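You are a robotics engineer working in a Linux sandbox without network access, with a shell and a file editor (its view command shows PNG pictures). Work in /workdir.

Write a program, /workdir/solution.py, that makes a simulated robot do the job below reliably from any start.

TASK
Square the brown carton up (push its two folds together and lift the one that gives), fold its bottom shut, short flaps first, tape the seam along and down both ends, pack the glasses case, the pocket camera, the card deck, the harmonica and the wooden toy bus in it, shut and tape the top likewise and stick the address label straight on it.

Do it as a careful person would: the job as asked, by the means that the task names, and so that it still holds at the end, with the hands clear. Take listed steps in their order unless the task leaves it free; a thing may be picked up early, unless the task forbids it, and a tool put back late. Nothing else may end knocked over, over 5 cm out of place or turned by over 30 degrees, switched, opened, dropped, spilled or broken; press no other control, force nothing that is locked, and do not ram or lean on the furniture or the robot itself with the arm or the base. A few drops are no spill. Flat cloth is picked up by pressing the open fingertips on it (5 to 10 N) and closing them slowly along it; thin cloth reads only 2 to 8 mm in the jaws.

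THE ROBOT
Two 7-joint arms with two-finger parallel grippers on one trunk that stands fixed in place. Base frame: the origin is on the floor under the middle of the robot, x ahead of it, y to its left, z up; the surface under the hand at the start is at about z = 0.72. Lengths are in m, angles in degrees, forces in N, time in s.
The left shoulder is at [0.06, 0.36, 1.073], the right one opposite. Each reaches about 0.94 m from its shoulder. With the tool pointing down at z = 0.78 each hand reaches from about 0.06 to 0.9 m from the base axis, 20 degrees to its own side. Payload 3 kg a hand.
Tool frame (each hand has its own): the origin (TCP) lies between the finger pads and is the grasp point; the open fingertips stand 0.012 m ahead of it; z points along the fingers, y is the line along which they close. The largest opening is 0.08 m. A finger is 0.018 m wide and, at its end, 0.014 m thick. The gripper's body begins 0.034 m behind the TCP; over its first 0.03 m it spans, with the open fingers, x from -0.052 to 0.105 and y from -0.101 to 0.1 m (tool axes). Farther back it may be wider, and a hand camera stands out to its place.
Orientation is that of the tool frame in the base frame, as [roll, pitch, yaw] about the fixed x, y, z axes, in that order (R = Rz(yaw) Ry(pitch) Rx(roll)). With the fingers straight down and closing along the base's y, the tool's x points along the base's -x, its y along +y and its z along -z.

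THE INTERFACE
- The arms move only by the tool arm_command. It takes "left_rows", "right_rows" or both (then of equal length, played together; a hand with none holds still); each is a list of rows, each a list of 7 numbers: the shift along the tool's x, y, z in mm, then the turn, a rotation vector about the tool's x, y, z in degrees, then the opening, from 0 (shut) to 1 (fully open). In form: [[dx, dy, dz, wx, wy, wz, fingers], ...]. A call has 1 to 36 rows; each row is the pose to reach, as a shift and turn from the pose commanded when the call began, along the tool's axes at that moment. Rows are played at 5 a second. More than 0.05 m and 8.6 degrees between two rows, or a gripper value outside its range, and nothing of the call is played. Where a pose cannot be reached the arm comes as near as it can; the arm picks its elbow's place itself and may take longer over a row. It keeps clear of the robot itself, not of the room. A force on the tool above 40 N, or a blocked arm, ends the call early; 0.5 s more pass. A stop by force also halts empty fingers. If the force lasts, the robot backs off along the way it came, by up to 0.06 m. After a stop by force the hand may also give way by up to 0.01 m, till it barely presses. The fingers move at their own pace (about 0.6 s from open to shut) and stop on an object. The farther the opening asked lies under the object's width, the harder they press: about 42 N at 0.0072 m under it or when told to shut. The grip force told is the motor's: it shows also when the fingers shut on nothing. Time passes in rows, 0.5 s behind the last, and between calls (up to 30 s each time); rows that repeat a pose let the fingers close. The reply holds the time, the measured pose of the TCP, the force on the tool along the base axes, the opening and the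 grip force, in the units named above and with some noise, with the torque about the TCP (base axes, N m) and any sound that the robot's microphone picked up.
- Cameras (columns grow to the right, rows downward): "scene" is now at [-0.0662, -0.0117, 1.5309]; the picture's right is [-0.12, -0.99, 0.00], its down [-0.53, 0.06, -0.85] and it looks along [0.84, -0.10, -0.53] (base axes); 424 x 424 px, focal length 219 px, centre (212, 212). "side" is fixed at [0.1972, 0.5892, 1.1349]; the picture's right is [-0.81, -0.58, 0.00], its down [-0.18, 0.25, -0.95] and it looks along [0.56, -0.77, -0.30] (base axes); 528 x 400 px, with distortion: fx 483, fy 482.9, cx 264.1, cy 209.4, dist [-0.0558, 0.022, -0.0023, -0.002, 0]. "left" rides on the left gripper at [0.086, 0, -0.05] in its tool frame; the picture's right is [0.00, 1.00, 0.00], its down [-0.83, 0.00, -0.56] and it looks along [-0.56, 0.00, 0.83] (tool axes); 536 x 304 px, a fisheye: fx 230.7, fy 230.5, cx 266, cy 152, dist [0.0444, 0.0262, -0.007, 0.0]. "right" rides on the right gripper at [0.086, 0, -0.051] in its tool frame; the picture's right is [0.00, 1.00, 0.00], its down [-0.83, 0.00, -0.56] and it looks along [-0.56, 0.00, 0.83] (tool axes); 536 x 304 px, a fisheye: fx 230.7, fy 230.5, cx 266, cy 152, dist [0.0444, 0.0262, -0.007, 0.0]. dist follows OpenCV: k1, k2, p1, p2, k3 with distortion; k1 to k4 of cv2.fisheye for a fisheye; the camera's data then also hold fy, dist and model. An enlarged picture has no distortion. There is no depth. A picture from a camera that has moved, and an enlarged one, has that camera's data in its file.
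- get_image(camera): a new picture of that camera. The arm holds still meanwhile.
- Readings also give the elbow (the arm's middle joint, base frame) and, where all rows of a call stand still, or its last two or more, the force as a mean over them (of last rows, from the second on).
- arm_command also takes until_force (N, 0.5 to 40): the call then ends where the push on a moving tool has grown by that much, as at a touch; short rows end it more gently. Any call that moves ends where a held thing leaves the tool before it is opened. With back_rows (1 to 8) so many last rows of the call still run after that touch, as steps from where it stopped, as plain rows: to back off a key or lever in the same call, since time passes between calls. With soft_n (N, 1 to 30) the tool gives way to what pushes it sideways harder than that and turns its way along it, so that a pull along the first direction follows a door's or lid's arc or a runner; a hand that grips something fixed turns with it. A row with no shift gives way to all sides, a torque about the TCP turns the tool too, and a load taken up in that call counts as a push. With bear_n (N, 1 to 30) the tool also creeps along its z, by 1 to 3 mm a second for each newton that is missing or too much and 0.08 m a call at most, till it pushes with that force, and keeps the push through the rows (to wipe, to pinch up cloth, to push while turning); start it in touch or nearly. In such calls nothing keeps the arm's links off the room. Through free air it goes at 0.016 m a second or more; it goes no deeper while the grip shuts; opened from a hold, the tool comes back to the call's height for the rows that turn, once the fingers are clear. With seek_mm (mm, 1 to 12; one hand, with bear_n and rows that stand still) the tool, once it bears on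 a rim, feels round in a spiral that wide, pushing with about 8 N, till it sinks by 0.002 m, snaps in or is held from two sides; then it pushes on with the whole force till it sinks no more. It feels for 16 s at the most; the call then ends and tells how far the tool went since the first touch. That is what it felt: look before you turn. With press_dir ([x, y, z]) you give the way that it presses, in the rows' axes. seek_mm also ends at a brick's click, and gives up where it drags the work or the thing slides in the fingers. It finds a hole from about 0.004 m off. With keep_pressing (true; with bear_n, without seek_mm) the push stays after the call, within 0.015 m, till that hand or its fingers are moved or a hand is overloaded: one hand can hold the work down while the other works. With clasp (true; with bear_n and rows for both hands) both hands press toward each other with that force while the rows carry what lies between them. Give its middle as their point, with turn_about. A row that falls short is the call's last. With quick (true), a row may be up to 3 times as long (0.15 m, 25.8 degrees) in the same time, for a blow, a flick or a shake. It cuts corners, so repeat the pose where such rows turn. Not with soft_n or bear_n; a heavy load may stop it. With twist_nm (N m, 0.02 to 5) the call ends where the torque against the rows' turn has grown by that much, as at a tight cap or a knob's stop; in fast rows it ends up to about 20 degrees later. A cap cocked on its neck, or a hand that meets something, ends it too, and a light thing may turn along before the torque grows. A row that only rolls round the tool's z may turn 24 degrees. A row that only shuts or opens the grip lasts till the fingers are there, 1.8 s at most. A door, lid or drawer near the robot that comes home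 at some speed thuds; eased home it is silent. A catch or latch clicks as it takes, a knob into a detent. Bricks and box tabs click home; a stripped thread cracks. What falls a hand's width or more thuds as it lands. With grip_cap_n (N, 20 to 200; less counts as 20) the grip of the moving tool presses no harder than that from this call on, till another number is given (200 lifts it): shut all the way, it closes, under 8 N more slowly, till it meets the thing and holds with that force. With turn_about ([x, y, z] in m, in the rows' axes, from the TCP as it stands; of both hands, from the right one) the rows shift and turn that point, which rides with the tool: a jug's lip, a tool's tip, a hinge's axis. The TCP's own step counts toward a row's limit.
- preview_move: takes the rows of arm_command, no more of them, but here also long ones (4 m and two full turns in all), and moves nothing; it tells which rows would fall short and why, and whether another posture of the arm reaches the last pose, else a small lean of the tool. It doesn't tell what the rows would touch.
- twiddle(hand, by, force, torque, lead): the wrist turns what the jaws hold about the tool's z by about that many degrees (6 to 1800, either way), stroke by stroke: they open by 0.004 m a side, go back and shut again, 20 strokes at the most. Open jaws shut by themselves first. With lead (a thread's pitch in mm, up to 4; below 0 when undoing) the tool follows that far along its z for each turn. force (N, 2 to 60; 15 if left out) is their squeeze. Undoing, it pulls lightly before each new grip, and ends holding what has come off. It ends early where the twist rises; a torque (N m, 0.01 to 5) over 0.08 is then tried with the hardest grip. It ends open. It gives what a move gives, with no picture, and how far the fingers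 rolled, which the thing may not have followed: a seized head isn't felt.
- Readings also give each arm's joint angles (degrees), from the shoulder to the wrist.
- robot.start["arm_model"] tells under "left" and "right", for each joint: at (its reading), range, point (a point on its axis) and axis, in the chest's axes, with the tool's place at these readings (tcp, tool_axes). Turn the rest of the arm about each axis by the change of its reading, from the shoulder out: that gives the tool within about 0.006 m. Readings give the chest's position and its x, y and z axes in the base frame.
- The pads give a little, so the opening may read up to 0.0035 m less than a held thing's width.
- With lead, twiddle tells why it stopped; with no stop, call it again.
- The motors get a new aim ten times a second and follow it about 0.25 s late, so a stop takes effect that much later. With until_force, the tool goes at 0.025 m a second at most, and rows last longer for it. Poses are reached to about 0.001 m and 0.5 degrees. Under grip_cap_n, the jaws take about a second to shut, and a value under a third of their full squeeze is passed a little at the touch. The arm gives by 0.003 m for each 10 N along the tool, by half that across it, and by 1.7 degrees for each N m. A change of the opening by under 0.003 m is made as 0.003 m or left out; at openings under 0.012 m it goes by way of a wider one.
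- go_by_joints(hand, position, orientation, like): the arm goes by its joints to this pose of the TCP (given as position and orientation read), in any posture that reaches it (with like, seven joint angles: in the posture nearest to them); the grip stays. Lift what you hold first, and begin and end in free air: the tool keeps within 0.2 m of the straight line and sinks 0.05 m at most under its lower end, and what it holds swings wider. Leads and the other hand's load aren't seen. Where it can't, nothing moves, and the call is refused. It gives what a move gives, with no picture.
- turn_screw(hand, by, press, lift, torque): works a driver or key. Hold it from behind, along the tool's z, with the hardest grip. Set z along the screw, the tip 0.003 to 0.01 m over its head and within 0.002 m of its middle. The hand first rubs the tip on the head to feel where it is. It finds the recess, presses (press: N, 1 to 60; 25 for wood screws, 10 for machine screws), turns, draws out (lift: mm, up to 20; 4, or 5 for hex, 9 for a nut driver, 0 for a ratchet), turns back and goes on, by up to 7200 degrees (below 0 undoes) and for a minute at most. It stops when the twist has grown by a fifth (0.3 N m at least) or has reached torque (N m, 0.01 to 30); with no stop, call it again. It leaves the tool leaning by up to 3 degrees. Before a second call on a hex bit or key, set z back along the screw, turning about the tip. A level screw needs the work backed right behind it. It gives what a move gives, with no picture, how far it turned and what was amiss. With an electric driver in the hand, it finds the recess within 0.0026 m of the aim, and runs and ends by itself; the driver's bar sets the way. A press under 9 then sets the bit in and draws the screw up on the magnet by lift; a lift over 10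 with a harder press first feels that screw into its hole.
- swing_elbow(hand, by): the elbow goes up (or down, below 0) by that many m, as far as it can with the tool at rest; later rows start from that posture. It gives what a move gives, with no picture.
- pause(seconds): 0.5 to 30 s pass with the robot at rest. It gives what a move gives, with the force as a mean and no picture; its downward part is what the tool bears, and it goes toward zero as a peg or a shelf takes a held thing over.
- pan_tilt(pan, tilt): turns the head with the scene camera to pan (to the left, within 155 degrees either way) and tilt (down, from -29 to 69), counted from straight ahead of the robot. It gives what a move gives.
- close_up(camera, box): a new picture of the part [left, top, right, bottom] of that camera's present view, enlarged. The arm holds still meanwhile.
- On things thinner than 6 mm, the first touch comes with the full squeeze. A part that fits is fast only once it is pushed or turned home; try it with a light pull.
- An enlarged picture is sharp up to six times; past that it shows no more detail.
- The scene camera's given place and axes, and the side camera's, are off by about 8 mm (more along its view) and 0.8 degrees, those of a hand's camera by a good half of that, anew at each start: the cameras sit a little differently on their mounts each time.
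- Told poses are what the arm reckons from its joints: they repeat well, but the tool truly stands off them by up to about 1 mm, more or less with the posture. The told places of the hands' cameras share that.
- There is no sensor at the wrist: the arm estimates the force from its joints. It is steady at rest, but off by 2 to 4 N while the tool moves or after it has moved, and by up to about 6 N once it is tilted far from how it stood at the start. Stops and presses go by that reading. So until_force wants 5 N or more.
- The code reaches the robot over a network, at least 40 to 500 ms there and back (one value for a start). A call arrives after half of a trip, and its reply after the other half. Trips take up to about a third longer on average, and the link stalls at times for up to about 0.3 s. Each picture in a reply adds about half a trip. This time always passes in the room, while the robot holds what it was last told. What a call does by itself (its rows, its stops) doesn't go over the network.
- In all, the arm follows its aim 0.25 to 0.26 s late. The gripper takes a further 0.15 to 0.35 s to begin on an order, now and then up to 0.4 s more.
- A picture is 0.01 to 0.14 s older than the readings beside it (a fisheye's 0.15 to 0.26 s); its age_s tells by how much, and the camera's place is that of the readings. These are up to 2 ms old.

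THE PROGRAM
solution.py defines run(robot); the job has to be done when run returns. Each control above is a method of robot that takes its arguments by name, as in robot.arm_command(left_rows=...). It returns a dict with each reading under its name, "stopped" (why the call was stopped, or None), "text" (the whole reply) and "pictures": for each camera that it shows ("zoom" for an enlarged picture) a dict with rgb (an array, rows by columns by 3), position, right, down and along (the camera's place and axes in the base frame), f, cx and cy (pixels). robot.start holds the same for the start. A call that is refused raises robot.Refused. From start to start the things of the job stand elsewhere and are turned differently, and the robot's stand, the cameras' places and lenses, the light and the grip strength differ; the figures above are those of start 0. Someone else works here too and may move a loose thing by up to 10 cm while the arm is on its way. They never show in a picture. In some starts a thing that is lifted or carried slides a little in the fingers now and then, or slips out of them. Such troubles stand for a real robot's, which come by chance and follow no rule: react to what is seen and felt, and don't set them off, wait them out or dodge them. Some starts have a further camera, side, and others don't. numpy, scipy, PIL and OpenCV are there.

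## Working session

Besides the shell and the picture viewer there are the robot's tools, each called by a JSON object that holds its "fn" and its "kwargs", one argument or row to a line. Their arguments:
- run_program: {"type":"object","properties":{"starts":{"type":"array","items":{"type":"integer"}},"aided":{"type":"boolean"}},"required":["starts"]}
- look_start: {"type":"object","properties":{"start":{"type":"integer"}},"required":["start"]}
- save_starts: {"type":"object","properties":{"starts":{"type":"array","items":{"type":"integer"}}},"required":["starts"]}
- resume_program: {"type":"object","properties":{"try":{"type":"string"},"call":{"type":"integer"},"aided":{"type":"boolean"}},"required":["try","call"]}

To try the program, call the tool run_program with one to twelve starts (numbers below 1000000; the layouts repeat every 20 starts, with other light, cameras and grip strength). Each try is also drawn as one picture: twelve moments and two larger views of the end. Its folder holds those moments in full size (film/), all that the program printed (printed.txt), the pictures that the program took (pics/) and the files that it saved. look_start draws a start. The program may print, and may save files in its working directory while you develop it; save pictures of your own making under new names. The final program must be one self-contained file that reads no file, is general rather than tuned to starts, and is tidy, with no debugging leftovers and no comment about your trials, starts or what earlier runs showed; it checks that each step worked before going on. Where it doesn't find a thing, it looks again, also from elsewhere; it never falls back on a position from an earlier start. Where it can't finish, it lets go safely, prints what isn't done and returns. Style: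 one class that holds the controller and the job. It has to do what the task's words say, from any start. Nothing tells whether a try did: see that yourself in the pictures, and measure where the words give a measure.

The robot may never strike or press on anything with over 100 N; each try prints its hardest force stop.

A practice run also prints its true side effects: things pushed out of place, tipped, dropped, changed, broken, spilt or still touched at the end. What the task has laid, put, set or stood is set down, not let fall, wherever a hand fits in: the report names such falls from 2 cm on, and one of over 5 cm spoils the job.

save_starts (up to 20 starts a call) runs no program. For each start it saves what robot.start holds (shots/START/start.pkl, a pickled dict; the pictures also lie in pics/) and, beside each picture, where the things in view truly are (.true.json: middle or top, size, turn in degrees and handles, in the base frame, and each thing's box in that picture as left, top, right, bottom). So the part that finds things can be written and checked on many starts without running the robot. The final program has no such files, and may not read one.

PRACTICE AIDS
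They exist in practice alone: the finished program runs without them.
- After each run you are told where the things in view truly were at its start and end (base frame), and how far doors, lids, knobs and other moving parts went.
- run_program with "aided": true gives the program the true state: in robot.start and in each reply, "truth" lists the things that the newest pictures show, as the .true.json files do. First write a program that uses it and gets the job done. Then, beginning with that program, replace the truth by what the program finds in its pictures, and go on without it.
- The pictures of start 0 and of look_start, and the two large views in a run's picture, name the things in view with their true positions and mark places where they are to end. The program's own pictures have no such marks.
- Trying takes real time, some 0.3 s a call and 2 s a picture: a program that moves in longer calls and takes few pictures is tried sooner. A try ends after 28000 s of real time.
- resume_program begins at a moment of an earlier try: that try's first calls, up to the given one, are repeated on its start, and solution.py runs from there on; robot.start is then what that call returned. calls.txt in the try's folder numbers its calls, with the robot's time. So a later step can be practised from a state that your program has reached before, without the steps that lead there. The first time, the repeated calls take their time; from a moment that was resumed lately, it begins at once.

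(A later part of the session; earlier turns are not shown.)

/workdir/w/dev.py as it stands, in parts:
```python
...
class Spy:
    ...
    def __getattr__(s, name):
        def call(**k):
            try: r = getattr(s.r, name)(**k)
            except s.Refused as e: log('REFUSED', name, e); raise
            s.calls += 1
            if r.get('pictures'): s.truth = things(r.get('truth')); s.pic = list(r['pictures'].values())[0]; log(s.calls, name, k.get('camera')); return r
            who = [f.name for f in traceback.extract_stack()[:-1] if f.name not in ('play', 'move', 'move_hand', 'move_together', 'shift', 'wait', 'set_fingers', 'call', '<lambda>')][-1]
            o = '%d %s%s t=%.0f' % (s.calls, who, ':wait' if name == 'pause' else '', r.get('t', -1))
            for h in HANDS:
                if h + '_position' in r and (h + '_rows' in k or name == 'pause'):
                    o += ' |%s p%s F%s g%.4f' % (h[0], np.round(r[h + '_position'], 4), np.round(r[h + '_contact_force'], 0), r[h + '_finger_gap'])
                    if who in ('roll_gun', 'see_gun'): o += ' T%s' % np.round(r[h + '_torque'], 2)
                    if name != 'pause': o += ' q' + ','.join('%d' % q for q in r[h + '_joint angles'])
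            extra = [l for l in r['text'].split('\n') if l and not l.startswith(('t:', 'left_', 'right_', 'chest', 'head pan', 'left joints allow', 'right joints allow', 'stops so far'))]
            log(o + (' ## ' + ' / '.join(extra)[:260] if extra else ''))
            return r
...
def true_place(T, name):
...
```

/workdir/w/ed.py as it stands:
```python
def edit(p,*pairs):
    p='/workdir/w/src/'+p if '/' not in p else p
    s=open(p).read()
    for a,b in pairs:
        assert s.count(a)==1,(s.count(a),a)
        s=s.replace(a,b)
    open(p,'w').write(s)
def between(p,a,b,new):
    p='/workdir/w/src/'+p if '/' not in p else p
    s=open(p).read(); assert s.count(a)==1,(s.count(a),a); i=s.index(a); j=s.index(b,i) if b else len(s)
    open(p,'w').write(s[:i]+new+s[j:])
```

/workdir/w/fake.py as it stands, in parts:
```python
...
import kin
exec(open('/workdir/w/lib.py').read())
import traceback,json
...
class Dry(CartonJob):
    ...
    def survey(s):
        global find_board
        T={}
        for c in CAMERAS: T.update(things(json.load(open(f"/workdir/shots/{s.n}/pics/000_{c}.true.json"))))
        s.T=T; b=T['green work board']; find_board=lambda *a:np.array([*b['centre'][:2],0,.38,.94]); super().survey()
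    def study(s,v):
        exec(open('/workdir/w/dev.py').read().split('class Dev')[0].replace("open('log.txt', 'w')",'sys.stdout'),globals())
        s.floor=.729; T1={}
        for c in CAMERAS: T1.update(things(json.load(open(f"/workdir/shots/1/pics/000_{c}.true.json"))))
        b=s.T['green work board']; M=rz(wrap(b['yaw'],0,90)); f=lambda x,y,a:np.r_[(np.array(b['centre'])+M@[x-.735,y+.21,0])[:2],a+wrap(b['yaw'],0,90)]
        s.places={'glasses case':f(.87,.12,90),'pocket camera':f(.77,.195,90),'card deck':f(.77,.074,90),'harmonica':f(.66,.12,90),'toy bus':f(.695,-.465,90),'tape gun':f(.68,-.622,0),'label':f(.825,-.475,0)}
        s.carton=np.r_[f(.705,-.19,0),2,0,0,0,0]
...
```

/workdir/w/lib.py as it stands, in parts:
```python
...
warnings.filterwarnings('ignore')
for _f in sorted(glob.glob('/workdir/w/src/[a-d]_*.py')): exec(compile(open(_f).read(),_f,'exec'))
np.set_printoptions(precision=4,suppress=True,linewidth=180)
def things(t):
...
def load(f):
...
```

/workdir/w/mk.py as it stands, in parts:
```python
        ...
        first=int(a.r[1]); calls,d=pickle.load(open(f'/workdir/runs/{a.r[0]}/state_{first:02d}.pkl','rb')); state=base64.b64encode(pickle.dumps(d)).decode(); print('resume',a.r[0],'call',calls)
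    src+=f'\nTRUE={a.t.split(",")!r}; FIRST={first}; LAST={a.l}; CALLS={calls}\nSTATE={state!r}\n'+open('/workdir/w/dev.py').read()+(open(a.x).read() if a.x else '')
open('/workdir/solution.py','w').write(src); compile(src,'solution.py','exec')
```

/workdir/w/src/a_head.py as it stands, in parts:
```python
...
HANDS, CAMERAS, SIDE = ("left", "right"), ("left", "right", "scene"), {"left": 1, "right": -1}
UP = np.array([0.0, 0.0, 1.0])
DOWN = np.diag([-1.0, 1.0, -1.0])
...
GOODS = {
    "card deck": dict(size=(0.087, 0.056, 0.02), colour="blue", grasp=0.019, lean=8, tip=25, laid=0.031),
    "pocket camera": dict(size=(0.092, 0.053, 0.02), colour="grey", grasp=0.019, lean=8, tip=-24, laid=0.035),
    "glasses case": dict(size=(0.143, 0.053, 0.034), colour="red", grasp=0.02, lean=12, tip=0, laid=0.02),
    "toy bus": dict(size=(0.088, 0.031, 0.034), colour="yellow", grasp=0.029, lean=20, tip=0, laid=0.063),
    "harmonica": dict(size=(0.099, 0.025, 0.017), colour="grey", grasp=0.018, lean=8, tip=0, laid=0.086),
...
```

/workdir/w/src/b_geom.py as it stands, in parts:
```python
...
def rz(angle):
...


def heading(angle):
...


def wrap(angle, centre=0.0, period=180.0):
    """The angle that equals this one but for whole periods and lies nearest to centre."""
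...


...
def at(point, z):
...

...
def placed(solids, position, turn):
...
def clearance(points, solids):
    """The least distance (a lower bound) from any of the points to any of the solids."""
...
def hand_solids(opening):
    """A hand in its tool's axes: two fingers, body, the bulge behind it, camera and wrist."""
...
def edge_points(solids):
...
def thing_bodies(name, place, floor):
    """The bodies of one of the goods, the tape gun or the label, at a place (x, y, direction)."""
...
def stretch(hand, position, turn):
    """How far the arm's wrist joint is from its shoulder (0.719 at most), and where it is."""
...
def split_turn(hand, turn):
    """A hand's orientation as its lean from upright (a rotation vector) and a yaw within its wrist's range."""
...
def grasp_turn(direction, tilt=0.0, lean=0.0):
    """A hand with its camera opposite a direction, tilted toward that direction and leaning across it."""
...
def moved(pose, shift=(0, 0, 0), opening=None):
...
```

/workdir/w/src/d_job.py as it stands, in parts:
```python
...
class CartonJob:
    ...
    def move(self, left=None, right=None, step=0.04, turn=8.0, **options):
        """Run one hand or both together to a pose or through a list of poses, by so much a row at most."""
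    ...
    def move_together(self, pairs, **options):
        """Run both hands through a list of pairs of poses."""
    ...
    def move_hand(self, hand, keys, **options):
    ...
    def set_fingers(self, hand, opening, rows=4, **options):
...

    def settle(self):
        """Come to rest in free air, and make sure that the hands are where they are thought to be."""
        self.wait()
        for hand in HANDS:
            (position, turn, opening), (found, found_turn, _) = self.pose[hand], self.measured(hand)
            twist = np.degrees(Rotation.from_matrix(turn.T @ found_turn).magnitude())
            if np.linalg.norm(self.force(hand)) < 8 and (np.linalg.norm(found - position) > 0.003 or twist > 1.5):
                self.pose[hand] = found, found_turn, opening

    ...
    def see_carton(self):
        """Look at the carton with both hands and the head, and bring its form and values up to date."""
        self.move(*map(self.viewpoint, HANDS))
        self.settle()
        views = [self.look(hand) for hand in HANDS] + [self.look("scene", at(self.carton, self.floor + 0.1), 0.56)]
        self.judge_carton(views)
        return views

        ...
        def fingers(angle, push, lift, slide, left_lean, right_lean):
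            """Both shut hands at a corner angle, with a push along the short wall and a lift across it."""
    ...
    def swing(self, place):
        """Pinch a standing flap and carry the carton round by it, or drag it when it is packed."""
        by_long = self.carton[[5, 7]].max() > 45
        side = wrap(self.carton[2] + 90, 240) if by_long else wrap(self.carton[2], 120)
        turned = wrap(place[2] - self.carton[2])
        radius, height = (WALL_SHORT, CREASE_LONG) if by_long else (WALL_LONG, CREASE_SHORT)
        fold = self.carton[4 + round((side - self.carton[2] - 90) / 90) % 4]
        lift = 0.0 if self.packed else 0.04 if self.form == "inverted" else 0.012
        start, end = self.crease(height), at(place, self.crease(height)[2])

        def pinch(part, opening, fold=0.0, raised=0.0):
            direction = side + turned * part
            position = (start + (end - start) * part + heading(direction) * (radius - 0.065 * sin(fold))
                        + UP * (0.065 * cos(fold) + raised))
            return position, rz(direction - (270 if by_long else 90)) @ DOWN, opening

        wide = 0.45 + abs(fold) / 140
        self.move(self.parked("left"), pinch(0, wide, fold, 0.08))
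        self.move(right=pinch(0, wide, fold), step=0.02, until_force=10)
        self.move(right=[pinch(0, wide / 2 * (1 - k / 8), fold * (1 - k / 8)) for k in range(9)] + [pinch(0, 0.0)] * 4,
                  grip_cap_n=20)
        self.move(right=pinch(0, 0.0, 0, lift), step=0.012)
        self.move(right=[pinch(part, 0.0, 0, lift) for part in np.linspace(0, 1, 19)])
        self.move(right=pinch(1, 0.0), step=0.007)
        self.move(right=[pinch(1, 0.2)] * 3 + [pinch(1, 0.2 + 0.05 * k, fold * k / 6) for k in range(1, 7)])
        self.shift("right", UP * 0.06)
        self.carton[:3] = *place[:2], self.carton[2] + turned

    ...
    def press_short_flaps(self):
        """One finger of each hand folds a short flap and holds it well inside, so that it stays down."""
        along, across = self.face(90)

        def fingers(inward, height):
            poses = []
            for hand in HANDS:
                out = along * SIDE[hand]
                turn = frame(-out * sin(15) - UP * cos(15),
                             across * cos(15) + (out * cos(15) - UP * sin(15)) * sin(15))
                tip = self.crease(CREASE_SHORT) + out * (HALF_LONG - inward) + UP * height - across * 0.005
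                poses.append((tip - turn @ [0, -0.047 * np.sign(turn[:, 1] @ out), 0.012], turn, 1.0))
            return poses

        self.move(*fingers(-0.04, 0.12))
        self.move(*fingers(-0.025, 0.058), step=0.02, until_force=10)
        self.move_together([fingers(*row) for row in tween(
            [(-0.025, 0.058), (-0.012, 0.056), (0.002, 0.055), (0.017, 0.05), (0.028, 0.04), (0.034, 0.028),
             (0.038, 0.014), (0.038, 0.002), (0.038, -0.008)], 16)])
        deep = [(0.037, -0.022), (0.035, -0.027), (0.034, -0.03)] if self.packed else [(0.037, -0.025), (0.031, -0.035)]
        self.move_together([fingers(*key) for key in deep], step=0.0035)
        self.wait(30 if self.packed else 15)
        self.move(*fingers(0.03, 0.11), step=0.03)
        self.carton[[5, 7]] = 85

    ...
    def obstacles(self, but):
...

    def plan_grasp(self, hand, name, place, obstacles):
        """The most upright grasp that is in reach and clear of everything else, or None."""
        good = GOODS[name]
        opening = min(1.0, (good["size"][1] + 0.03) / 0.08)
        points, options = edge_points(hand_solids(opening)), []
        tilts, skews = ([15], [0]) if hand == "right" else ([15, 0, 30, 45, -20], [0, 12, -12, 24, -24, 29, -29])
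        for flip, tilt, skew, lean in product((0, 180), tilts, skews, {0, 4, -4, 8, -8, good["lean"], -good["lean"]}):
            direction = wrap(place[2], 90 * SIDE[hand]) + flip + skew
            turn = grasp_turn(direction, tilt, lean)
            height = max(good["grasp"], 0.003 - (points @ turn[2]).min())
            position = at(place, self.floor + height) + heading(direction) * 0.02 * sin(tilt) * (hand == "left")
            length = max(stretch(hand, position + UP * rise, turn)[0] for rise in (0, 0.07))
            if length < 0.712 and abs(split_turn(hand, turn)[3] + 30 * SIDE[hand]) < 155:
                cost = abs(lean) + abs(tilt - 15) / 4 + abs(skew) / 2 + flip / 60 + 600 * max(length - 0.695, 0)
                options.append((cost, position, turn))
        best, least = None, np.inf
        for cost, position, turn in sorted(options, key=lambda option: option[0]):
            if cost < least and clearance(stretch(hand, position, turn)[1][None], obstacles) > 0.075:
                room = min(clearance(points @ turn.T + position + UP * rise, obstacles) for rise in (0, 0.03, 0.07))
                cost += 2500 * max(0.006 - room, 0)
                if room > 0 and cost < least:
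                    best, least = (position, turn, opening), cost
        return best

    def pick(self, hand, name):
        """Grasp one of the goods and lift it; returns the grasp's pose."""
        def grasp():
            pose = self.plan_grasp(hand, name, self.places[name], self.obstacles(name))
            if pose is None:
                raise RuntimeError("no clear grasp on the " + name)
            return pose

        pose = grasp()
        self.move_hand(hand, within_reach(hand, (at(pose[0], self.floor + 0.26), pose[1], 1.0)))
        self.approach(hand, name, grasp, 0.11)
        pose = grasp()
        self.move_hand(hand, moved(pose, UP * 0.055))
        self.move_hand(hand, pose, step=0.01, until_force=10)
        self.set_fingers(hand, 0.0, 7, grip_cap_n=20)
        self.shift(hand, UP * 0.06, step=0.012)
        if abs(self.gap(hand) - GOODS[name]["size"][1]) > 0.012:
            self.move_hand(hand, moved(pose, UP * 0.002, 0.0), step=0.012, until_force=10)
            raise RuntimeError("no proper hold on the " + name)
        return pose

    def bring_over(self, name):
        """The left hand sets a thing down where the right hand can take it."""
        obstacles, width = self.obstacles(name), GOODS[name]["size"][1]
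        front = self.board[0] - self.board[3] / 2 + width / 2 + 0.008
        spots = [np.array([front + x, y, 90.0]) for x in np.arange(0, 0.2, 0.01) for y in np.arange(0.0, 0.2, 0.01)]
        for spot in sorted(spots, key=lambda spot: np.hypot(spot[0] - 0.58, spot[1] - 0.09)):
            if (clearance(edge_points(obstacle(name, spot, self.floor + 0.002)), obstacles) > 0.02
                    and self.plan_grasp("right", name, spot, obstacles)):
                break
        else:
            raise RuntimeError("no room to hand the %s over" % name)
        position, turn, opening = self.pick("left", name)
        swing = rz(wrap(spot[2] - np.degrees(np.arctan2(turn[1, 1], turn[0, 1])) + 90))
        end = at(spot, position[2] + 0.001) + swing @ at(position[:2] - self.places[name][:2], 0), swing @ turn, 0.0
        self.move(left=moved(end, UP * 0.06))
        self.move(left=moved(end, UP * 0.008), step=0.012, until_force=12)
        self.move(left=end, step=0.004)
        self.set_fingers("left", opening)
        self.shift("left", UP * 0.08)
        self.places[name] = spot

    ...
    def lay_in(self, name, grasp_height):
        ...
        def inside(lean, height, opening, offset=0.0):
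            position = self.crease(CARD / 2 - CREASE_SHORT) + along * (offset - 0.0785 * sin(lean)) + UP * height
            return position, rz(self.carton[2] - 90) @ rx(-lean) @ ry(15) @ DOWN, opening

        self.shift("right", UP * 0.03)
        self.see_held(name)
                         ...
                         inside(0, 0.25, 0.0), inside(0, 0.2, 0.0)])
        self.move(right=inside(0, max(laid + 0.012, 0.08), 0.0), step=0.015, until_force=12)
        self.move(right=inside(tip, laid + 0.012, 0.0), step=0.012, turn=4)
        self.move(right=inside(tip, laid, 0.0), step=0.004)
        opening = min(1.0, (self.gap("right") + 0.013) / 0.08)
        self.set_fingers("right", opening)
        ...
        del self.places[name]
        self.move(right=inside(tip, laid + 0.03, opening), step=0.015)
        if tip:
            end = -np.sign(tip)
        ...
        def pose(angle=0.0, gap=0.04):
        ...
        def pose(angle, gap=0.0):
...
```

```bash
cd /workdir; tail -12 w/fake.py; python - <<'E'
import sys; sys.path.insert(0,'/workdir/w')
from ed import *
between('d_job.py','    def plan_grasp(','    def pick(','''    def plan_grasp(self, hand, name, place, obstacles):
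        """The most upright and central grasp that is in reach and clear of everything, or None."""
        good = GOODS[name]
        opening = min(1.0, (good["size"][1] + 0.03) / 0.08)
        solids, target = hand_solids(opening), sum(thing_bodies(name, place, self.floor), [])
        points, corners, options = edge_points(solids), edge_points(target), []
        choices = ([15], [0], [0]) if hand == "right" else ([15, 0, 30, 38, 45, -20], range(-30, 31, 6), [0, 0.1, 0.2])
        for flip, lean, tilt, skew, offset in product((0, 180), {0, 4, -4, 8, -8, good["lean"], -good["lean"]}, *choices):
            direction = wrap(place[2], 90 * SIDE[hand]) + flip
            turn = grasp_turn(direction + skew, tilt, lean)
            height = max(good["grasp"], 0.003 - (points @ turn[2]).min())
            position = at(place, self.floor + height) + heading(direction) * offset * good["size"][0]
            length = max(stretch(hand, position + UP * rise, turn)[0] for rise in (0, 0.07))
            if length < 0.712 and abs(split_turn(hand, turn)[3] + 30 * SIDE[hand]) < 155:
                options.append((abs(lean) + abs(tilt - 15) / 4 + abs(skew) / 2 + flip / 60 + 50 * offset
                                + 600 * max(length - 0.695, 0), position, turn))
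        best, least = None, np.inf
        for cost, position, turn in sorted(options, key=lambda option: option[0]):
            if cost < least and clearance(stretch(hand, position, turn)[1][None], obstacles) > 0.075:
                room = min(clearance(corners, placed(solids, position, turn)),
                           *[clearance(points @ turn.T + position + UP * rise, obstacles + target)
                             for rise in (0, 0.03, 0.07)])
                cost += 2500 * max(0.006 - room, 0)
                if room > 0 and cost < least:
                    best, least = (position, turn, opening), cost
        return best

''')
E
cat > w/t5.py <<'E'
exec(open('/workdir/w/lib.py').read())
import json
class J(CartonJob):
    def __init__(s): s.floor=.729; s.form='upright'; s.carton=np.r_[.688,-.22,90,90,-36,0,-36,0]
for n in range(20):
    T={}
    for c in CAMERAS: T.update(things(json.load(open(f"/workdir/shots/{n}/pics/000_{c}.true.json"))))
    b=T['green work board']; M=rz(wrap(b['yaw'],0,90)); f=lambda x,y,a:np.r_[(np.array(b['centre'])+M@[x-.735,y+.21,0])[:2],a+wrap(b['yaw'],0,90)]
    j=J(); j.places={'glasses case':f(.87,.12,90),'harmonica':f(.66,.12,90)}
    t=time.time(); p=j.plan_grasp('left','glasses case',j.places['glasses case'],j.obstacles('glasses case'))
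    pl=j.places['glasses case']
    if p is None: print(n,pl,None); continue
    tg=sum(thing_bodies('glasses case',pl,.729),[]); H=placed(hand_solids(1),p[0],p[1])
    e=Rotation.from_matrix(p[1]@DOWN).as_euler('ZXY',degrees=True)
    print(n,pl,np.round(p[0]-at(pl,.729),3),'dir,lean,tilt',np.round(e),'str %.3f room %.4f %.1fs'%(stretch('left',*p[:2])[0],min(clearance(edge_points(H),tg),clearance(edge_points(tg),H)),time.time()-t))
E
python w/t5.py
```

```text
    def touch_floor(s): pass
    def find(s,*a): return True
    def take_gun(s): s.width=.022; r=super().take_gun(); s.width=0; return r
    def pick(s,h,n):
        s.width=GOODS[n]['size'][1]; r=super().pick(h,n); s.width=0; print('   pick',h,n,np.round(r[0],3),np.round(split_turn(h,r[1])),'stretch %.3f'%stretch(h,*r[:2])[0]); return r
    def see_held_carton(s):
        s.reading['left_contact_force']=[0,0,20]; super().see_held_carton()
    def steps(s):
        return [(n,lambda n=n,f=f:(print('==',n,int(s.robot.t)) if V else 0,f())) for n,f in super().steps()]
V=len(sys.argv)<3
for n in sys.argv[1:]:
    print('START',n); r=Fake(n); j=Dry(r); j.n=n; r.job=j; j.run(); print(r.t)
0 [ 0.8837  0.1116 89.    ] [0.    0.014 0.029] dir,lean,tilt [107. -12.  38.] str 0.707 room 0.0052 0.4s
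1 [ 0.87  0.12 90.  ] [0.    0.    0.029] dir,lean,tilt [102. -12.  30.] str 0.702 room 0.0061 0.3s
2 [ 0.8787  0.0946 89.    ] [0.    0.014 0.029] dir,lean,tilt [107. -12.  38.] str 0.705 room 0.0052 0.4s
3 [ 0.8914  0.0831 88.    ] [0.001 0.029 0.029] dir,lean,tilt [112. -12.  45.] str 0.710 room 0.0026 0.2s
4 [ 0.8837  0.1166 89.    ] [0.    0.    0.029] dir,lean,tilt [107. -12.  30.] str 0.712 room 0.0051 0.3s
5 [ 0.867  0.094 90.   ] [0.    0.    0.029] dir,lean,tilt [102. -12.  30.] str 0.706 room 0.0061 0.3s
6 [ 0.865  0.123 90.   ] [0.    0.    0.029] dir,lean,tilt [102. -12.  30.] str 0.697 room 0.0061 0.2s
7 [ 0.87  0.12 90.  ] [0.    0.    0.029] dir,lean,tilt [102. -12.  30.] str 0.702 room 0.0061 0.2sTraceback (most recent call last):
  File "/workdir/w/t5.py", line 8, in <module>
    b=T['green work board']; M=rz(wrap(b['yaw'],0,90)); f=lambda x,y,a:np.r_[(np.array(b['centre'])+M@[x-.735,y+.21,0])[:2],a+wrap(b['yaw'],0,90)]
      ~^^^^^^^^^^^^^^^^^^^^
KeyError: 'green work board'
```

```bash
cd /workdir; python - <<'E'
import sys; sys.path.insert(0,'/workdir/w')
from ed import *
edit('d_job.py',
('''    def settle(self):
''','''    def lower(self, hand, pose, slack=0.012):
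        """Set a load down: go slowly toward a pose, and stop a little short of it if the load is borne there."""
        try:
            self.move_hand(hand, pose, step=0.005, until_force=7)
        except RuntimeError:
            if np.linalg.norm(self.pose[hand][0] - pose[0]) > slack:
                raise

    def raise_elbow(self, hand):
        """The elbows drift aside as the arms work; on top they keep the forearms clear of the flaps."""
        if abs(self.reading[hand + "_joint angles"][2]) > 6:
            self.reading = self.robot.swing_elbow(hand=hand, by=0.3)

    def settle(self):
'''),
('''        self.move(*map(self.viewpoint, HANDS))
        self.settle()
''','''        self.move(*map(self.viewpoint, HANDS))
        for hand in HANDS:
            self.raise_elbow(hand)
        self.settle()
'''),
('''        self.move(right=[pinch(0, wide / 2 * (1 - k / 8), fold * (1 - k / 8)) for k in range(9)] + [pinch(0, 0.0)] * 4,
                  grip_cap_n=20)
''','''        self.move(right=[pinch(0, wide + (0.25 - wide) * part, fold * (1 - part)) for part in np.linspace(0, 1, 9)])
        self.set_fingers("right", 0.0, 5, grip_cap_n=20)
'''),
('''        deep = [(0.037, -0.022), (0.035, -0.027), (0.034, -0.03)] if self.packed else [(0.037, -0.025), (0.031, -0.035)]
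        self.move_together([fingers(*key) for key in deep], step=0.0035)
''','''        self.move_together([fingers(0.037, -0.025), fingers(0.0315, -0.0345)], step=0.0035)
'''),
('''        self.move(left=moved(end, UP * 0.008), step=0.012, until_force=12)
        self.move(left=end, step=0.004)
''','''        self.move(left=moved(end, UP * 0.03), step=0.012)
        self.lower("left", end, 0.02)
'''),
('''        self.move(right=inside(0, max(laid + 0.012, 0.08), 0.0), step=0.015, until_force=12)
        self.move(right=inside(tip, laid + 0.012, 0.0), step=0.012, turn=4)
        self.move(right=inside(tip, laid, 0.0), step=0.004)
''','''        self.raise_elbow("right")
        self.move(right=inside(0, max(laid + 0.015, 0.08), 0.0), step=0.015, until_force=12)
        self.move(right=inside(tip, laid + 0.015, 0.0), step=0.012, turn=4)
        self.lower("right", inside(tip, laid, 0.0))
'''),
('''        self.move(right=inside(tip, laid + 0.03, opening), step=0.015)
''','''        self.move(right=inside(tip, laid + 0.035, opening), step=0.015)
'''),
)
edit('/workdir/w/dev.py',("if h + '_position' in r and (h + '_rows' in k or name == 'pause'):","if h + '_position' in r and (h + '_rows' in k or name == 'pause' or k.get('hand') == h):"),
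("'left joints allow', 'right joints allow', 'stops so far'","'left joints allow', 'right joints allow', 'stops so far', 'hardest press'"))
E
python w/mk.py -t carton,things -r 071_start3 10
```

```text
resume 071_start3 call 176
```

{"fn": "resume_program", "kwargs": {
  "try": "071_start3",
  "call": 176,
  "aided": true
}}

```text
start 3: the program ran to its end; ended at 754 s after 165 calls; force stops 0; side effects: none; picture: runs/072_start3/film.png
truly, at the start (base frame, m): brown carton middle [0.719, -0.141, 0.731], turned -92.0 degrees; glasses case middle [0.893, 0.082, 0.746], turned -92.0 degrees; brown carton inside top [0.675, -0.139, 0.812], turned -92.0 degrees; pocket camera middle [0.796, 0.161, 0.743], turned -92.0 degrees; card deck middle [0.791, 0.04, 0.738], turned -92.0 degrees; harmonica middle [0.683, 0.09, 0.739], turned -92.0 degrees; wooden toy bus middle [0.695, -0.495, 0.746], turned -92.0 degrees; address label middle [0.825, -0.51, 0.804], turned -92.0 degrees; brown carton back bottom flap middle [0.622, -0.297, 0.74], turned to 0.0 degrees (shut 90.0, open 0.0); brown carton right bottom flap middle [0.624, -0.328, 0.734], turned to -0.0 degrees (shut 90.0, open 0.0); brown carton back wall middle [0.713, -0.301, 0.74], turned to 178.0 degrees (shut 90.0, open 0.0); brown carton front bottom flap middle [0.628, -0.138, 0.731], turned to 0.0 degrees (shut 90.0, open 0.0); brown carton left bottom flap middle [0.633, -0.108, 0.737], turned to 0.0 degrees (shut 90.0, open 0.0); green work board middle [0.745, -0.242, 0.724], turned -92.0 degrees; brown carton left wall middle [0.72, -0.111, 0.737], turned to 2.0 degrees (shut 90.0, open 0.0); brown carton back top flap middle [0.804, -0.304, 0.74], turned to 0.0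 degrees (shut 90.0, open 0.0)
truly, at the end (base frame, m): brown carton middle [0.608, -0.224, 0.781], turned 92.0 degrees; glasses case middle [0.893, 0.082, 0.746], turned -92.0 degrees; brown carton inside top [0.69, -0.221, 0.737], turned 92.0 degrees; pocket camera middle [0.685, -0.142, 0.75], turned 0.0 degrees; card deck middle [0.692, -0.305, 0.746], turned 0.0 degrees; harmonica middle [0.683, 0.09, 0.739], turned -92.0 degrees; wooden toy bus middle [0.695, -0.496, 0.746], turned -92.0 degrees; address label middle [0.825, -0.511, 0.804], turned -92.0 degrees; brown carton right top flap middle [0.685, -0.112, 0.869], turned to -0.1 degrees (shut 90.0, open 0.0); brown carton left top flap middle [0.694, -0.336, 0.869], turned to 0.0 degrees (shut 90.0, open 0.0); brown carton front top flap middle [0.584, -0.225, 0.865], turned to -36.3 degrees (shut 90.0, open 0.0); brown carton right wall middle [0.685, -0.112, 0.781], turned to 92.3 degrees (shut 90.0, open 0.0); brown carton left wall middle [0.694, -0.336, 0.781], turned to 92.3 degrees (shut 90.0, open 0.0); brown carton back top flap middle [0.796, -0.223, 0.865], turned to -36.4 degrees (shut 90.0, open 0.0); brown carton right bottom flap middle [0.685, -0.153, 0.735], turned to 89.8 degrees (shut 90.0, open 0.0); brown carton left bottom flap middle [0.694, -0.295, 0.735], turned to 89.8 degrees (shut 90.0, open 0.0)
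truly, parts that move: brown carton back bottom flap turns from 90 (shut) to 0 (open) degrees: 0 at the start, 0 to 90.3 on the way, 90.1 at the end; brown carton right bottom flap turns from 90 (shut) to 0 (open) degrees: -0 at the start, -0 to 145.9 on the way, 89.8 at the end; brown carton back wall turns from 90 (shut) to 0 (open) degrees: 178 at the start, 45.7 to 178 on the way, 87.7 at the end; brown carton front bottom flap turns from 90 (shut) to 0 (open) degrees: 0 at the start, -2.7 to 90.3 on the way, 90.1 at the end; brown carton left bottom flap turns from 90 (shut) to 0 (open) degrees: 0 at the start, 0 to 145.5 on the way, 89.8 at the end; brown carton left wall turns from 90 (shut) to 0 (open) degrees: 2 at the start, 2 to 134.3 on the way, 92.3 at the end; brown carton back top flap turns from 90 (shut) to 0 (open) degrees: 0 at the start, -70.6 to 1.5 on the way, -36.4 at the end; top bedroom chest drawer slides from 0 (shut) to 313 (open) mm: 0 at the start, 0 to 0 on the way, 0 at the end
Trying again: no clear grasp on the glasses case
Trying again: no clear grasp on the glasses case
Trying again: no clear grasp on the glasses case
Trying again: no clear grasp on the glasses case
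Trying again: no clear grasp on the glasses case
Gave up (no clear grasp on the glasses case). Not done: pack the glasses case; pack the toy bus; pack the harmonica; fold the short top flaps; turn it for taping; fold the long top flaps; tape the top; stick the label on; take the hands away.
```

```bash
cd /workdir; grep -n "raise_elbow\|##\|lower\|truth" runs/072_start3/log.txt | cut -c1-220 | head -40
```

```text
18:190 lower t=478 |l p[0.592  0.0904 0.7502] F[ 1.  1. -0.] g0.0569 q12,39,13,120,17,12,95
38:   truth card deck [0.592, 0.09, 0.829] yaw -90.0 tilt 0 [0.819, 0.838]
42:210 lower t=523 |r p[ 0.6925 -0.2534  0.7684] F[-1. -3. -1.] g0.0569 q23,53,-11,83,-11,65,22
52:   truth brown carton [0.608, -0.224, 0.781] yaw 92.0 tilt 90 [0.731, 0.832]
53:   truth card deck [0.692, -0.306, 0.746] yaw 0.0 tilt 0 [0.736, 0.755]
56:222 raise_elbow t=548 |l p[ 0.6712 -0.0509  1.0116] F[0. 0. 0.] g0.0799 q25,38,12,71,-8,70,-52 ## left hand out of reach, approached as far as the arm can: row 1
79:240 lower t=580 |l p[0.591  0.0899 0.7486] F[ 1.  1. -1.] g0.0547 q29,39,-2,115,40,23,80
99:   truth pocket camera [0.591, 0.09, 0.833] yaw -90.0 tilt 0 [0.819, 0.847]
103:260 lower t=625 |r p[ 0.6884 -0.1925  0.772 ] F[ 1.  0. -1.] g0.0547 q1,49,10,89,20,56,-10
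113:   truth brown carton [0.608, -0.224, 0.781] yaw 92.0 tilt 90 [0.731, 0.832]
114:   truth card deck [0.692, -0.305, 0.746] yaw 0.0 tilt 0 [0.736, 0.755]
115:   truth pocket camera [0.685, -0.142, 0.75] yaw 0.0 tilt 0 [0.736, 0.764]
```

```bash
cd /workdir; cat > w/t5.py <<'E'
exec(open('/workdir/w/lib.py').read())
import json
for n in range(20):
    T={}
    for f in glob.glob(f"/workdir/shots/{n}/pics/*.true.json"): T.update(things(json.load(open(f))))
    p=true_place(T,'glasses case')
    print(n,p,None if p is None else '%.3f'%np.hypot(p[0]-.06,p[1]-.36),end=' | ')
print()
name='glasses case'; place=np.array([.893,.082,88.]); floor=.729; good=GOODS[name]
solids,target=hand_solids(1),sum(thing_bodies(name,place,floor),[]); points,corners=edge_points(solids),edge_points(target); R=[]
for lean,tilt,skew,off in product((-8,-12,-15),(30,38,45,52,60),range(6,37,6),(0,.1,.2,.3,.38)):
    turn=grasp_turn(88+skew,tilt,lean); h=max(good['grasp'],.003-(points@turn[2]).min()); pos=at(place,floor+h)+heading(88)*off*.143
    L=[stretch('left',pos+UP*r,turn)[0] for r in (0,.07)]
    if max(L)<.712:
        room=min(clearance(corners,placed(solids,pos,turn)),clearance(points@turn.T+pos,target))
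        if room>.002: R.append((max(L),lean,tilt,skew,off,h,room))
for r in sorted(R)[:30]: print(np.round(r,4))
E
python w/t5.py
```

```text
0 [ 0.886  0.111 89.   ] 0.863 | 1 [ 0.87  0.12 90.  ] 0.845 | 2 [ 0.881  0.093 89.   ] 0.863 | 3 [ 0.893  0.082 88.   ] 0.878 | 4 [ 0.884  0.117 89.   ] 0.859 | 5 [ 0.864  0.095 90.   ] 0.847 | 6 [ 0.864  0.124 90.   ] 0.838 | 7 [ 0.87  0.12 90.  ] 0.845 | 8 [ 0.87  0.12 90.  ] 0.845 | 9 [ 0.866  0.135 90.   ] 0.837 | 10 [ 0.867  0.126 90.   ] 0.840 | 11 [ 0.894  0.127 88.   ] 0.866 | 12 [ 0.87  0.12 90.  ] 0.845 | 13 [ 0.867  0.081 90.   ] 0.854 | 14 [ 0.889  0.129 88.   ] 0.861 | 15 [ 0.878  0.124 89.   ] 0.851 | 16 [ 0.88   0.121 89.   ] 0.854 | 17 [ 0.876  0.091 90.   ] 0.859 | 18 [ 0.879  0.127 89.   ] 0.851 | 19 [ 0.891  0.122 88.   ] 0.864 | 
[  0.704  -15.      45.      24.       0.38     0.032    0.0021]
[  0.7043 -15.      52.      24.       0.38     0.0317   0.0026]
[  0.7058 -15.      45.      24.       0.3      0.032    0.0021]
[  0.706  -15.      52.      24.       0.3      0.0317   0.0026]
[  0.7066 -15.      60.      24.       0.38     0.0317   0.0031]
[  0.708  -12.      52.      24.       0.38     0.0292   0.003 ]
[  0.7081 -12.      45.      24.       0.38     0.0294   0.0026]
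[  0.7081 -15.      60.      24.       0.3      0.0317   0.0031]
[  0.7083 -15.      45.      24.       0.2      0.032    0.0021]
[  0.7083 -15.      52.      24.       0.2      0.0317   0.0024]
[  0.7094 -12.      60.      24.       0.38     0.0307   0.0035]
[  0.7096 -12.      52.      24.       0.3      0.0292   0.003 ]
[  0.7098 -12.      45.      24.       0.3      0.0294   0.0026]
[  0.7098 -12.      38.      24.       0.38     0.0295   0.0024]
[  0.7108 -12.      60.      24.       0.3      0.0307   0.0035]
[  0.7109 -15.      45.      18.       0.38     0.032    0.0051]
[  0.711  -15.      45.      24.       0.1      0.032    0.0021]
[  0.711  -15.      38.      18.       0.38     0.0321   0.0047]
[  0.7117 -12.      38.      24.       0.3      0.0295   0.0024]
```

```bash
cd /workdir; python - <<'E'
import sys; sys.path.insert(0,'/workdir/w')
from ed import *
edit('d_job.py',
('''        choices = ([15], [0], [0]) if hand == "right" else ([15, 0, 30, 38, 45, -20], range(-30, 31, 6), [0, 0.1, 0.2])
''','''        choices = {"left": ([15, 0, 30, 38, 45, 52, -20], range(-24, 25, 6), [0, 0.1, 0.2, 0.3]),
                   "right": ([15], [0], [0])}[hand]
'''),
("if length < 0.712 and","if length < 0.7145 and"),
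('''_joint angles"][2]) > 6:''','''_joint angles"][2]) > 12:'''))
E
python w/mk.py -t carton,things -r 072_start3 12; grep -c . runs/072_start3/calls.txt; sed -n 1,3p runs/072_start3/calls.txt | cut -c1-150;  tail -2 runs/072_start3/calls.txt | cut -c1-150
```

```text
resume 072_start3 call 275
341
1 1.1 s arm_command
2 4.9 s arm_command
3 6.3 s pan_tilt
340 752.2 s arm_command
341 753.7 s arm_command
```

{"fn": "resume_program", "kwargs": {
  "try": "072_start3",
  "call": 275,
  "aided": true
}}

```text
start 3: the program ran to its end; ended at 1158 s after 227 calls; force stops 0; side effects: none; picture: runs/073_start3/film.png
truly, at the start (base frame, m): brown carton middle [0.719, -0.141, 0.731], turned -92.0 degrees; glasses case middle [0.893, 0.082, 0.746], turned -92.0 degrees; brown carton inside top [0.675, -0.139, 0.812], turned -92.0 degrees; pocket camera middle [0.796, 0.161, 0.743], turned -92.0 degrees; card deck middle [0.791, 0.04, 0.738], turned -92.0 degrees; harmonica middle [0.683, 0.09, 0.739], turned -92.0 degrees; wooden toy bus middle [0.695, -0.495, 0.746], turned -92.0 degrees; address label middle [0.825, -0.51, 0.804], turned -92.0 degrees; brown carton back bottom flap middle [0.622, -0.297, 0.74], turned to 0.0 degrees (shut 90.0, open 0.0); brown carton right bottom flap middle [0.624, -0.328, 0.734], turned to -0.0 degrees (shut 90.0, open 0.0); brown carton back wall middle [0.713, -0.301, 0.74], turned to 178.0 degrees (shut 90.0, open 0.0); brown carton front bottom flap middle [0.628, -0.138, 0.731], turned to 0.0 degrees (shut 90.0, open 0.0); brown carton left bottom flap middle [0.633, -0.108, 0.737], turned to 0.0 degrees (shut 90.0, open 0.0); green work board middle [0.745, -0.242, 0.724], turned -92.0 degrees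; brown carton left wall middle [0.72, -0.111, 0.737], turned to 2.0 degrees (shut 90.0, open 0.0); brown carton back top flap middle [0.804, -0.304, 0.74], turned to 0.0 degrees (shut 90.0, open 0.0)
truly, at the end (base frame, m): brown carton middle [0.676, -0.248, 0.781], turned 159.0 degrees; glasses case middle [0.709, -0.171, 0.749], turned 68.0 degrees; pocket camera middle [0.634, -0.137, 0.75], turned 66.0 degrees; card deck middle [0.782, -0.202, 0.746], turned 67.0 degrees; harmonica middle [0.709, -0.172, 0.81], turned 69.0 degrees; address label middle [0.701, -0.125, 0.834], turned -111.0 degrees; red tape gun middle [0.726, -0.639, 0.758], turned -3.0 degrees; top bedroom chest drawer middle [0.15, -0.771, 1.037], slid to 0.0 (shut 0.0, open 0.313)
truly, parts that move: brown carton back bottom flap turns from 90 (shut) to 0 (open) degrees: 0 at the start, 0 to 90.2 on the way, 90 at the end; brown carton right bottom flap turns from 90 (shut) to 0 (open) degrees: -0 at the start, -0 to 89.9 on the way, 89.7 at the end; brown carton back wall turns from 90 (shut) to 0 (open) degrees: 178 at the start, 87.7 to 178 on the way, 88.8 at the end; brown carton front bottom flap turns from 90 (shut) to 0 (open) degrees: 0 at the start, 0 to 90.1 on the way, 90 at the end; brown carton left bottom flap turns from 90 (shut) to 0 (open) degrees: 0 at the start, 0 to 89.9 on the way, 89.7 at the end; brown carton left wall turns from 90 (shut) to 0 (open) degrees: 2 at the start, 2 to 92.3 on the way, 91.2 at the end; brown carton back top flap turns from 90 (shut) to 0 (open) degrees: 0 at the start, -36.5 to 90.3 on the way, 90.2 at the end; brown carton right top flap turns from 90 (shut) to 0 (open) degrees: 0.2 at the start, -0.1 to 141.1 on the way, 90 at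 the end
The carton is packed, taped and labelled.
```

```bash
cd /workdir; grep -n "=====\|##\|true carton\|truth\|sounds" runs/073_start3/log.txt | grep -v "truth brown\|truth pocket\|truth card" | cut -c1-200; grep "press_long\|roll_gun\|draw_tape\|label" runs/073_start3/log.txt | sed 's/ q[-0-9,]*//g' | cut -c1-170
```

```text
1:===== 12 pack the glasses case calls 275
18:289 lower t=683 |l p[0.602  0.1155 0.7622] F[1. 1. 1.] g0.0598 q7,39,12,116,88,32,19 ## stopped in row 6 (left hand): the force on the tool changed by as much as was asked; the commanded pose now l
38:   truth glasses case [0.598, 0.086, 0.836] yaw -102.0 tilt 0 [0.819, 0.853]
40:307 raise_elbow t=722 |r p[ 0.6905 -0.224   0.9364] F[ 0.  0. -0.] g0.0540 q26,34,-18,88,12,73,2 ## right hand out of reach, approached as far as the arm can: row 1
52:   truth glasses case [0.69, -0.226, 0.75] yaw 2.0 tilt 0 [0.733, 0.767]
55:318 raise_elbow t=744 |l p[ 0.6688 -0.0532  1.0129] F[ 0. -0.  1.] g0.0799 q23,38,15,72,-9,70,-51 ## left hand out of reach, approached as far as the arm can: row 1
60:   true carton upright [  0.69    -0.224   92.3008  87.6992 -36.3      0.     -36.4     -0.1   ]
61:===== 13 pack the toy bus calls 322
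79:   truth toy bus [0.7, -0.495, 0.832] yaw -90.0 tilt 13 [0.812, 0.853]
81:338 raise_elbow t=781 |r p[ 0.6909 -0.2242  0.9365] F[-0. -1. -0.] g0.0324 q22,34,-13,88,10,73,3 ## right hand out of reach, approached as far as the arm can: row 1
93:   truth glasses case [0.69, -0.226, 0.75] yaw 2.0 tilt 0 [0.733, 0.767]
94:   truth toy bus [0.689, -0.226, 0.784] yaw 3.0 tilt 0 [0.767, 0.801]
97:349 raise_elbow t=803 |l p[ 0.6698 -0.0529  1.0137] F[ 0. -2.  1.] g0.0799 q23,38,16,71,-10,71,-50 ## left hand out of reach, approached as far as the arm can: row 1
102:   true carton upright [  0.69    -0.224   92.3008  87.6992 -36.3      0.     -36.4     -0.1   ]
103:===== 14 pack the harmonica calls 353
121:   truth harmonica [0.685, 0.09, 0.829] yaw -92.0 tilt 0 [0.819, 0.839]
134:   truth glasses case [0.69, -0.226, 0.75] yaw 2.0 tilt 0 [0.732, 0.767]
135:   truth toy bus [0.689, -0.226, 0.784] yaw 3.0 tilt 0 [0.767, 0.801]
136:   truth harmonica [0.69, -0.225, 0.811] yaw 2.0 tilt 0 [0.801, 0.821]
139:379 raise_elbow t=860 |l p[ 0.6699 -0.0529  1.0138] F[0. 0. 1.] g0.0799 q24,38,14,71,-9,70,-51 ## left hand out of reach, approached as far as the arm can: row 1
144:   true carton upright [  0.69    -0.224   92.3008  87.6992 -36.3      0.     -36.4     -0.1   ]
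145:===== 15 fold the short top flaps calls 383
153:391 raise_elbow t=914 |l p[ 0.6692 -0.0534  1.0127] F[-0. -1.  0.] g0.0799 q23,38,15,72,-10,70,-51 ## left hand out of reach, approached as far as the arm can: row 1
158:   true carton upright [  0.69    -0.2235  92.0546  87.5961 -36.3     89.9    -36.4     85.7   ]
159:===== 16 turn it for taping calls 395
170:406 raise_elbow t=948 |l p[0.6821 0.0018 1.0126] F[-0.  1.  1.] g0.0799 q19,34,14,78,-8,67,-55 ## left hand out of reach, approached as far as the arm can: row 1
175:   true carton upright [  0.7065  -0.17   158.4841  87.4472 -20.7     89.7    -36.4     85.6   ]
176:===== 17 fold the long top flaps calls 410
191:   true carton upright [  0.7055  -0.1715 -21.1843  88.5375  90.3     90.      90.3     90.    ]
192:===== 18 tape the top calls 424
209:   truth tape gun [0.885, -0.241, 1.005] yaw -89.0 tilt 89 [0.851, 1.159]
211:439 roll_gun t=1014 |r p[ 0.877  -0.2377  0.9727] F[ 8. -1. -2.] g0.0220 T[-0.5  -0.75  0.11] q-4,55,3,63,76,65,75 ## heard: rip
212:440 roll_gun t=1020 |r p[ 0.7161 -0.1738  1.0382] F[ 3. -0.  8.] g0.0220 T[-0.02 -0.01  0.16] q-2,18,10,112,92,51,42 ## heard: rip, rip, rip, rip, rip
213:441 draw_tape t=1023 |l p[ 0.7272 -0.1098  0.8684] F[-0.  0. -0.] g0.0716 q20,65,11,53,45,61,75 ## heard: rip
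215:443 roll_gun t=1033 |r p[ 0.437  -0.0658  0.9252] F[-4.  3. -1.] g0.0220 T[-0.02  0.8   0.06] q7,3,23,160,159,66,-63 ## heard: rip, rip, rip, rip
217:445 roll_gun t=1036 |r p[ 0.4408 -0.0672  0.8914] F[-6.  3. -2.] g0.0223 T[0.28 1.17 0.05] q6,11,21,158,157,70,-67 ## heard: rip
219:447 roll_gun t=1041 |r p[ 0.5097 -0.0932  1.0975] F[ 1.  1. -4.] g0.0220 T[-0.02  0.41  0.  ] q10,-17,15,147,122,39,8 ## heard: snap
231:   sounds ['snap', 'heard:', 'rip', 'heard:', 'rip', 'rip', 'rip', 'rip', 'rip', 'heard:', 'rip', 'heard:', 'rip', 'rip', 'rip', 'rip', 'heard:', 'rip', 'heard:', 'snap'] []
232:===== 19 stick the label on calls 458
234:460 raise_elbow t=1073 |l p[ 0.6851 -0.0007  1.0125] F[0. 0. 0.] g0.0796 q20,35,12,77,-8,68,-55 ## left hand out of reach, approached as far as the arm can: row 1
239:   true carton upright [  0.7055  -0.172  -20.9456  89.0792  90.3     90.      90.2     90.    ]
259:   truth label [0.725, -0.136, 0.921] yaw -105.0 tilt 65 [0.869, 0.973]
275:496 raise_elbow t=1151 |l p[ 0.6789 -0.0024  1.0149] F[ 0. -0.  2.] g0.0799 q13,35,22,79,-14,68,-51 ## left hand out of reach, approached as far as the arm can: row 1
276:497 raise_elbow t=1152 |r p[ 0.686  -0.3427  1.0128] F[-0.  0. -1.] g0.0799 q29,18,-30,105,11,58,-95 ## right hand out of reach, approached as far as the arm can: row 1
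281:   true carton upright [  0.7065  -0.172  -20.9456  89.0792  90.2     90.      90.2     90.    ]
282:   truth label [0.701, -0.125, 0.834] yaw -111.0 tilt 0 [0.833, 0.834]
284:===== 20 take the hands away calls 501
411 press_long_flaps t=958 |l p[ 0.7176 -0.0004  0.9762] F[1. 2. 0.] g0.0000 |r p[ 0.6181 -0.3088  0.9774] F[1. 1. 2.] g0.0000
412 press_long_flaps t=960 |l p[ 0.7183 -0.0005  0.8674] F[ 0.  0. -0.] g0.0000 |r p[ 0.6188 -0.3095  0.8678] F[2. 1. 2.] g0.0000
413 press_long_flaps t=967 |l p[ 0.6671 -0.1315  0.8482] F[2. 5. 6.] g0.0000 |r p[ 0.6624 -0.1995  0.848 ] F[ 2.  1. 11.] g0.0000
414 press_long_flaps t=968 |l p[ 0.6355 -0.1344  0.8484] F[6. 0. 7.] g0.0500
415 press_long_flaps t=970 |r p[ 0.6609 -0.231   0.8933] F[3. 2. 1.] g0.0000
416 press_long_flaps t=971 |l p[ 0.6351 -0.1344  0.8479] F[ 4.  2. 14.] g0.0500
435 draw_tape t=1008 |r p[ 0.8682 -0.2331  1.0533] F[ 2.  0. -1.] g0.0220
438 roll_gun t=1011 |r p[ 0.8926 -0.2427  0.9726] F[ 1.  0. -2.] g0.0220 T[-0.24  0.25  0.09]
439 roll_gun t=1014 |r p[ 0.877  -0.2377  0.9727] F[ 8. -1. -2.] g0.0220 T[-0.5  -0.75  0.11] ## heard: rip
440 roll_gun t=1020 |r p[ 0.7161 -0.1738  1.0382] F[ 3. -0.  8.] g0.0220 T[-0.02 -0.01  0.16] ## heard: rip, rip, rip, rip, rip
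441 draw_tape t=1023 |l p[ 0.7272 -0.1098  0.8684] F[-0.  0. -0.] g0.0716 ## heard: rip
442 draw_tape t=1025 |l p[ 0.7286 -0.1109  0.848 ] F[0. 1. 9.] g0.0716
443 roll_gun t=1033 |r p[ 0.437  -0.0658  0.9252] F[-4.  3. -1.] g0.0220 T[-0.02  0.8   0.06] ## heard: rip, rip, rip, rip
444 roll_gun t=1034 |r p[ 0.44   -0.0667  0.9239] F[-7.  3. -2.] g0.0220 T[0.13 1.26 0.02]
445 roll_gun t=1036 |r p[ 0.4408 -0.0672  0.8914] F[-6.  3. -2.] g0.0223 T[0.28 1.17 0.05] ## heard: rip
446 roll_gun t=1038 |r p[ 0.4282 -0.0618  0.8924] F[-1.  1. -3.] g0.0223 T[ 0.15  0.43 -0.2 ]
447 roll_gun t=1041 |r p[ 0.5097 -0.0932  1.0975] F[ 1.  1. -4.] g0.0220 T[-0.02  0.41  0.  ] ## heard: snap
448 draw_tape t=1043 |r p[ 0.5563 -0.262   1.0981] F[ 2.  2. -4.] g0.0220
449 draw_tape t=1048 |l p[0.5391 0.2811 1.1001] F[ 0. -0.  1.] g0.0796
===== 19 stick the label on calls 458
465 peel_label t=1079 |l p[0.54   0.2803 1.1002] F[ 0. -1.  1.] g0.0796 |r p[ 0.7954 -0.511   1.0008] F[-1. -1. -2.] g0.0799
   true label [ 0.825 -0.511 -2.   ]
   true label [ 0.825 -0.511 -2.   ]
   true label [ 0.825 -0.511 -2.   ]
471 peel_label t=1088 |r p[ 0.7751 -0.5317  0.8503] F[-3. -1. -2.] g0.0400
472 peel_label t=1090 |r p[ 0.7754 -0.5315  0.8063] F[-2. -0. -1.] g0.0400
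473 peel_label t=1092 |r p[ 0.7875 -0.5317  0.8066] F[-2. -1. -3.] g0.0400
474 peel_label t=1095 |r p[ 0.7929 -0.5322  0.8346] F[-1. -0. -2.] g0.0130
475 peel_label t=1097 |r p[ 0.7881 -0.5324  0.8316] F[-1. -0. -2.] g0.0004
476 peel_label t=1099 |r p[ 0.7878 -0.5322  0.8715] F[-2. -2. -2.] g0.0004
477 peel_label t=1102 |r p[ 0.7574 -0.5313  0.9909] F[-1. -1. -2.] g0.0004
478 lay_label t=1105 |r p[ 0.6969 -0.1497  0.9681] F[-3. -2. -2.] g0.0004
   truth label [0.725, -0.136, 0.921] yaw -105.0 tilt 65 [0.869, 0.973]
481 lay_label t=1108 |r p[ 0.6969 -0.1492  0.938 ] F[-3. -1. -2.] g0.0004
482 lay_label t=1112 |r p[ 0.656  -0.1334  0.8606] F[-4. -2.  1.] g0.0004
483 lay_label t=1119 |l p[ 0.7495 -0.1116  0.8644] F[0. 2. 0.] g0.0000
484 lay_label t=1120 |l p[ 0.7478 -0.112   0.8473] F[0. 1. 3.] g0.0000
485 lay_label t=1122 |r p[ 0.6638 -0.1363  0.865 ] F[-2.  0. -2.] g0.0202
486 lay_label t=1125 |r p[ 0.6436 -0.1292  0.8982] F[-1. -1. -2.] g0.0202
487 lay_label t=1129 |r p[ 0.5406 -0.6402  1.0997] F[ 0. -2. -0.] g0.0799
488 lay_label t=1132 |l p[ 0.7289 -0.1319  0.8732] F[-0.  1. -1.] g0.0000
489 lay_label t=1134 |l p[ 0.7292 -0.1315  0.8489] F[ 0. -0.  1.] g0.0000
490 lay_label t=1136 |l p[ 0.6941 -0.1168  0.8726] F[-0.  0.  0.] g0.0000
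491 lay_label t=1138 |l p[ 0.6936 -0.1177  0.8491] F[-1.  0.  2.] g0.0000
492 lay_label t=1139 |l p[ 0.6584 -0.1044  0.873 ] F[ 0.  1. -1.] g0.0000
493 lay_label t=1141 |l p[ 0.6582 -0.1042  0.849 ] F[-1.  3.  4.] g0.0000
494 lay_label t=1143 |l p[ 0.6581 -0.1045  0.9081] F[1. 1. 0.] g0.0000
   truth label [0.701, -0.125, 0.834] yaw -111.0 tilt 0 [0.833, 0.834]
```

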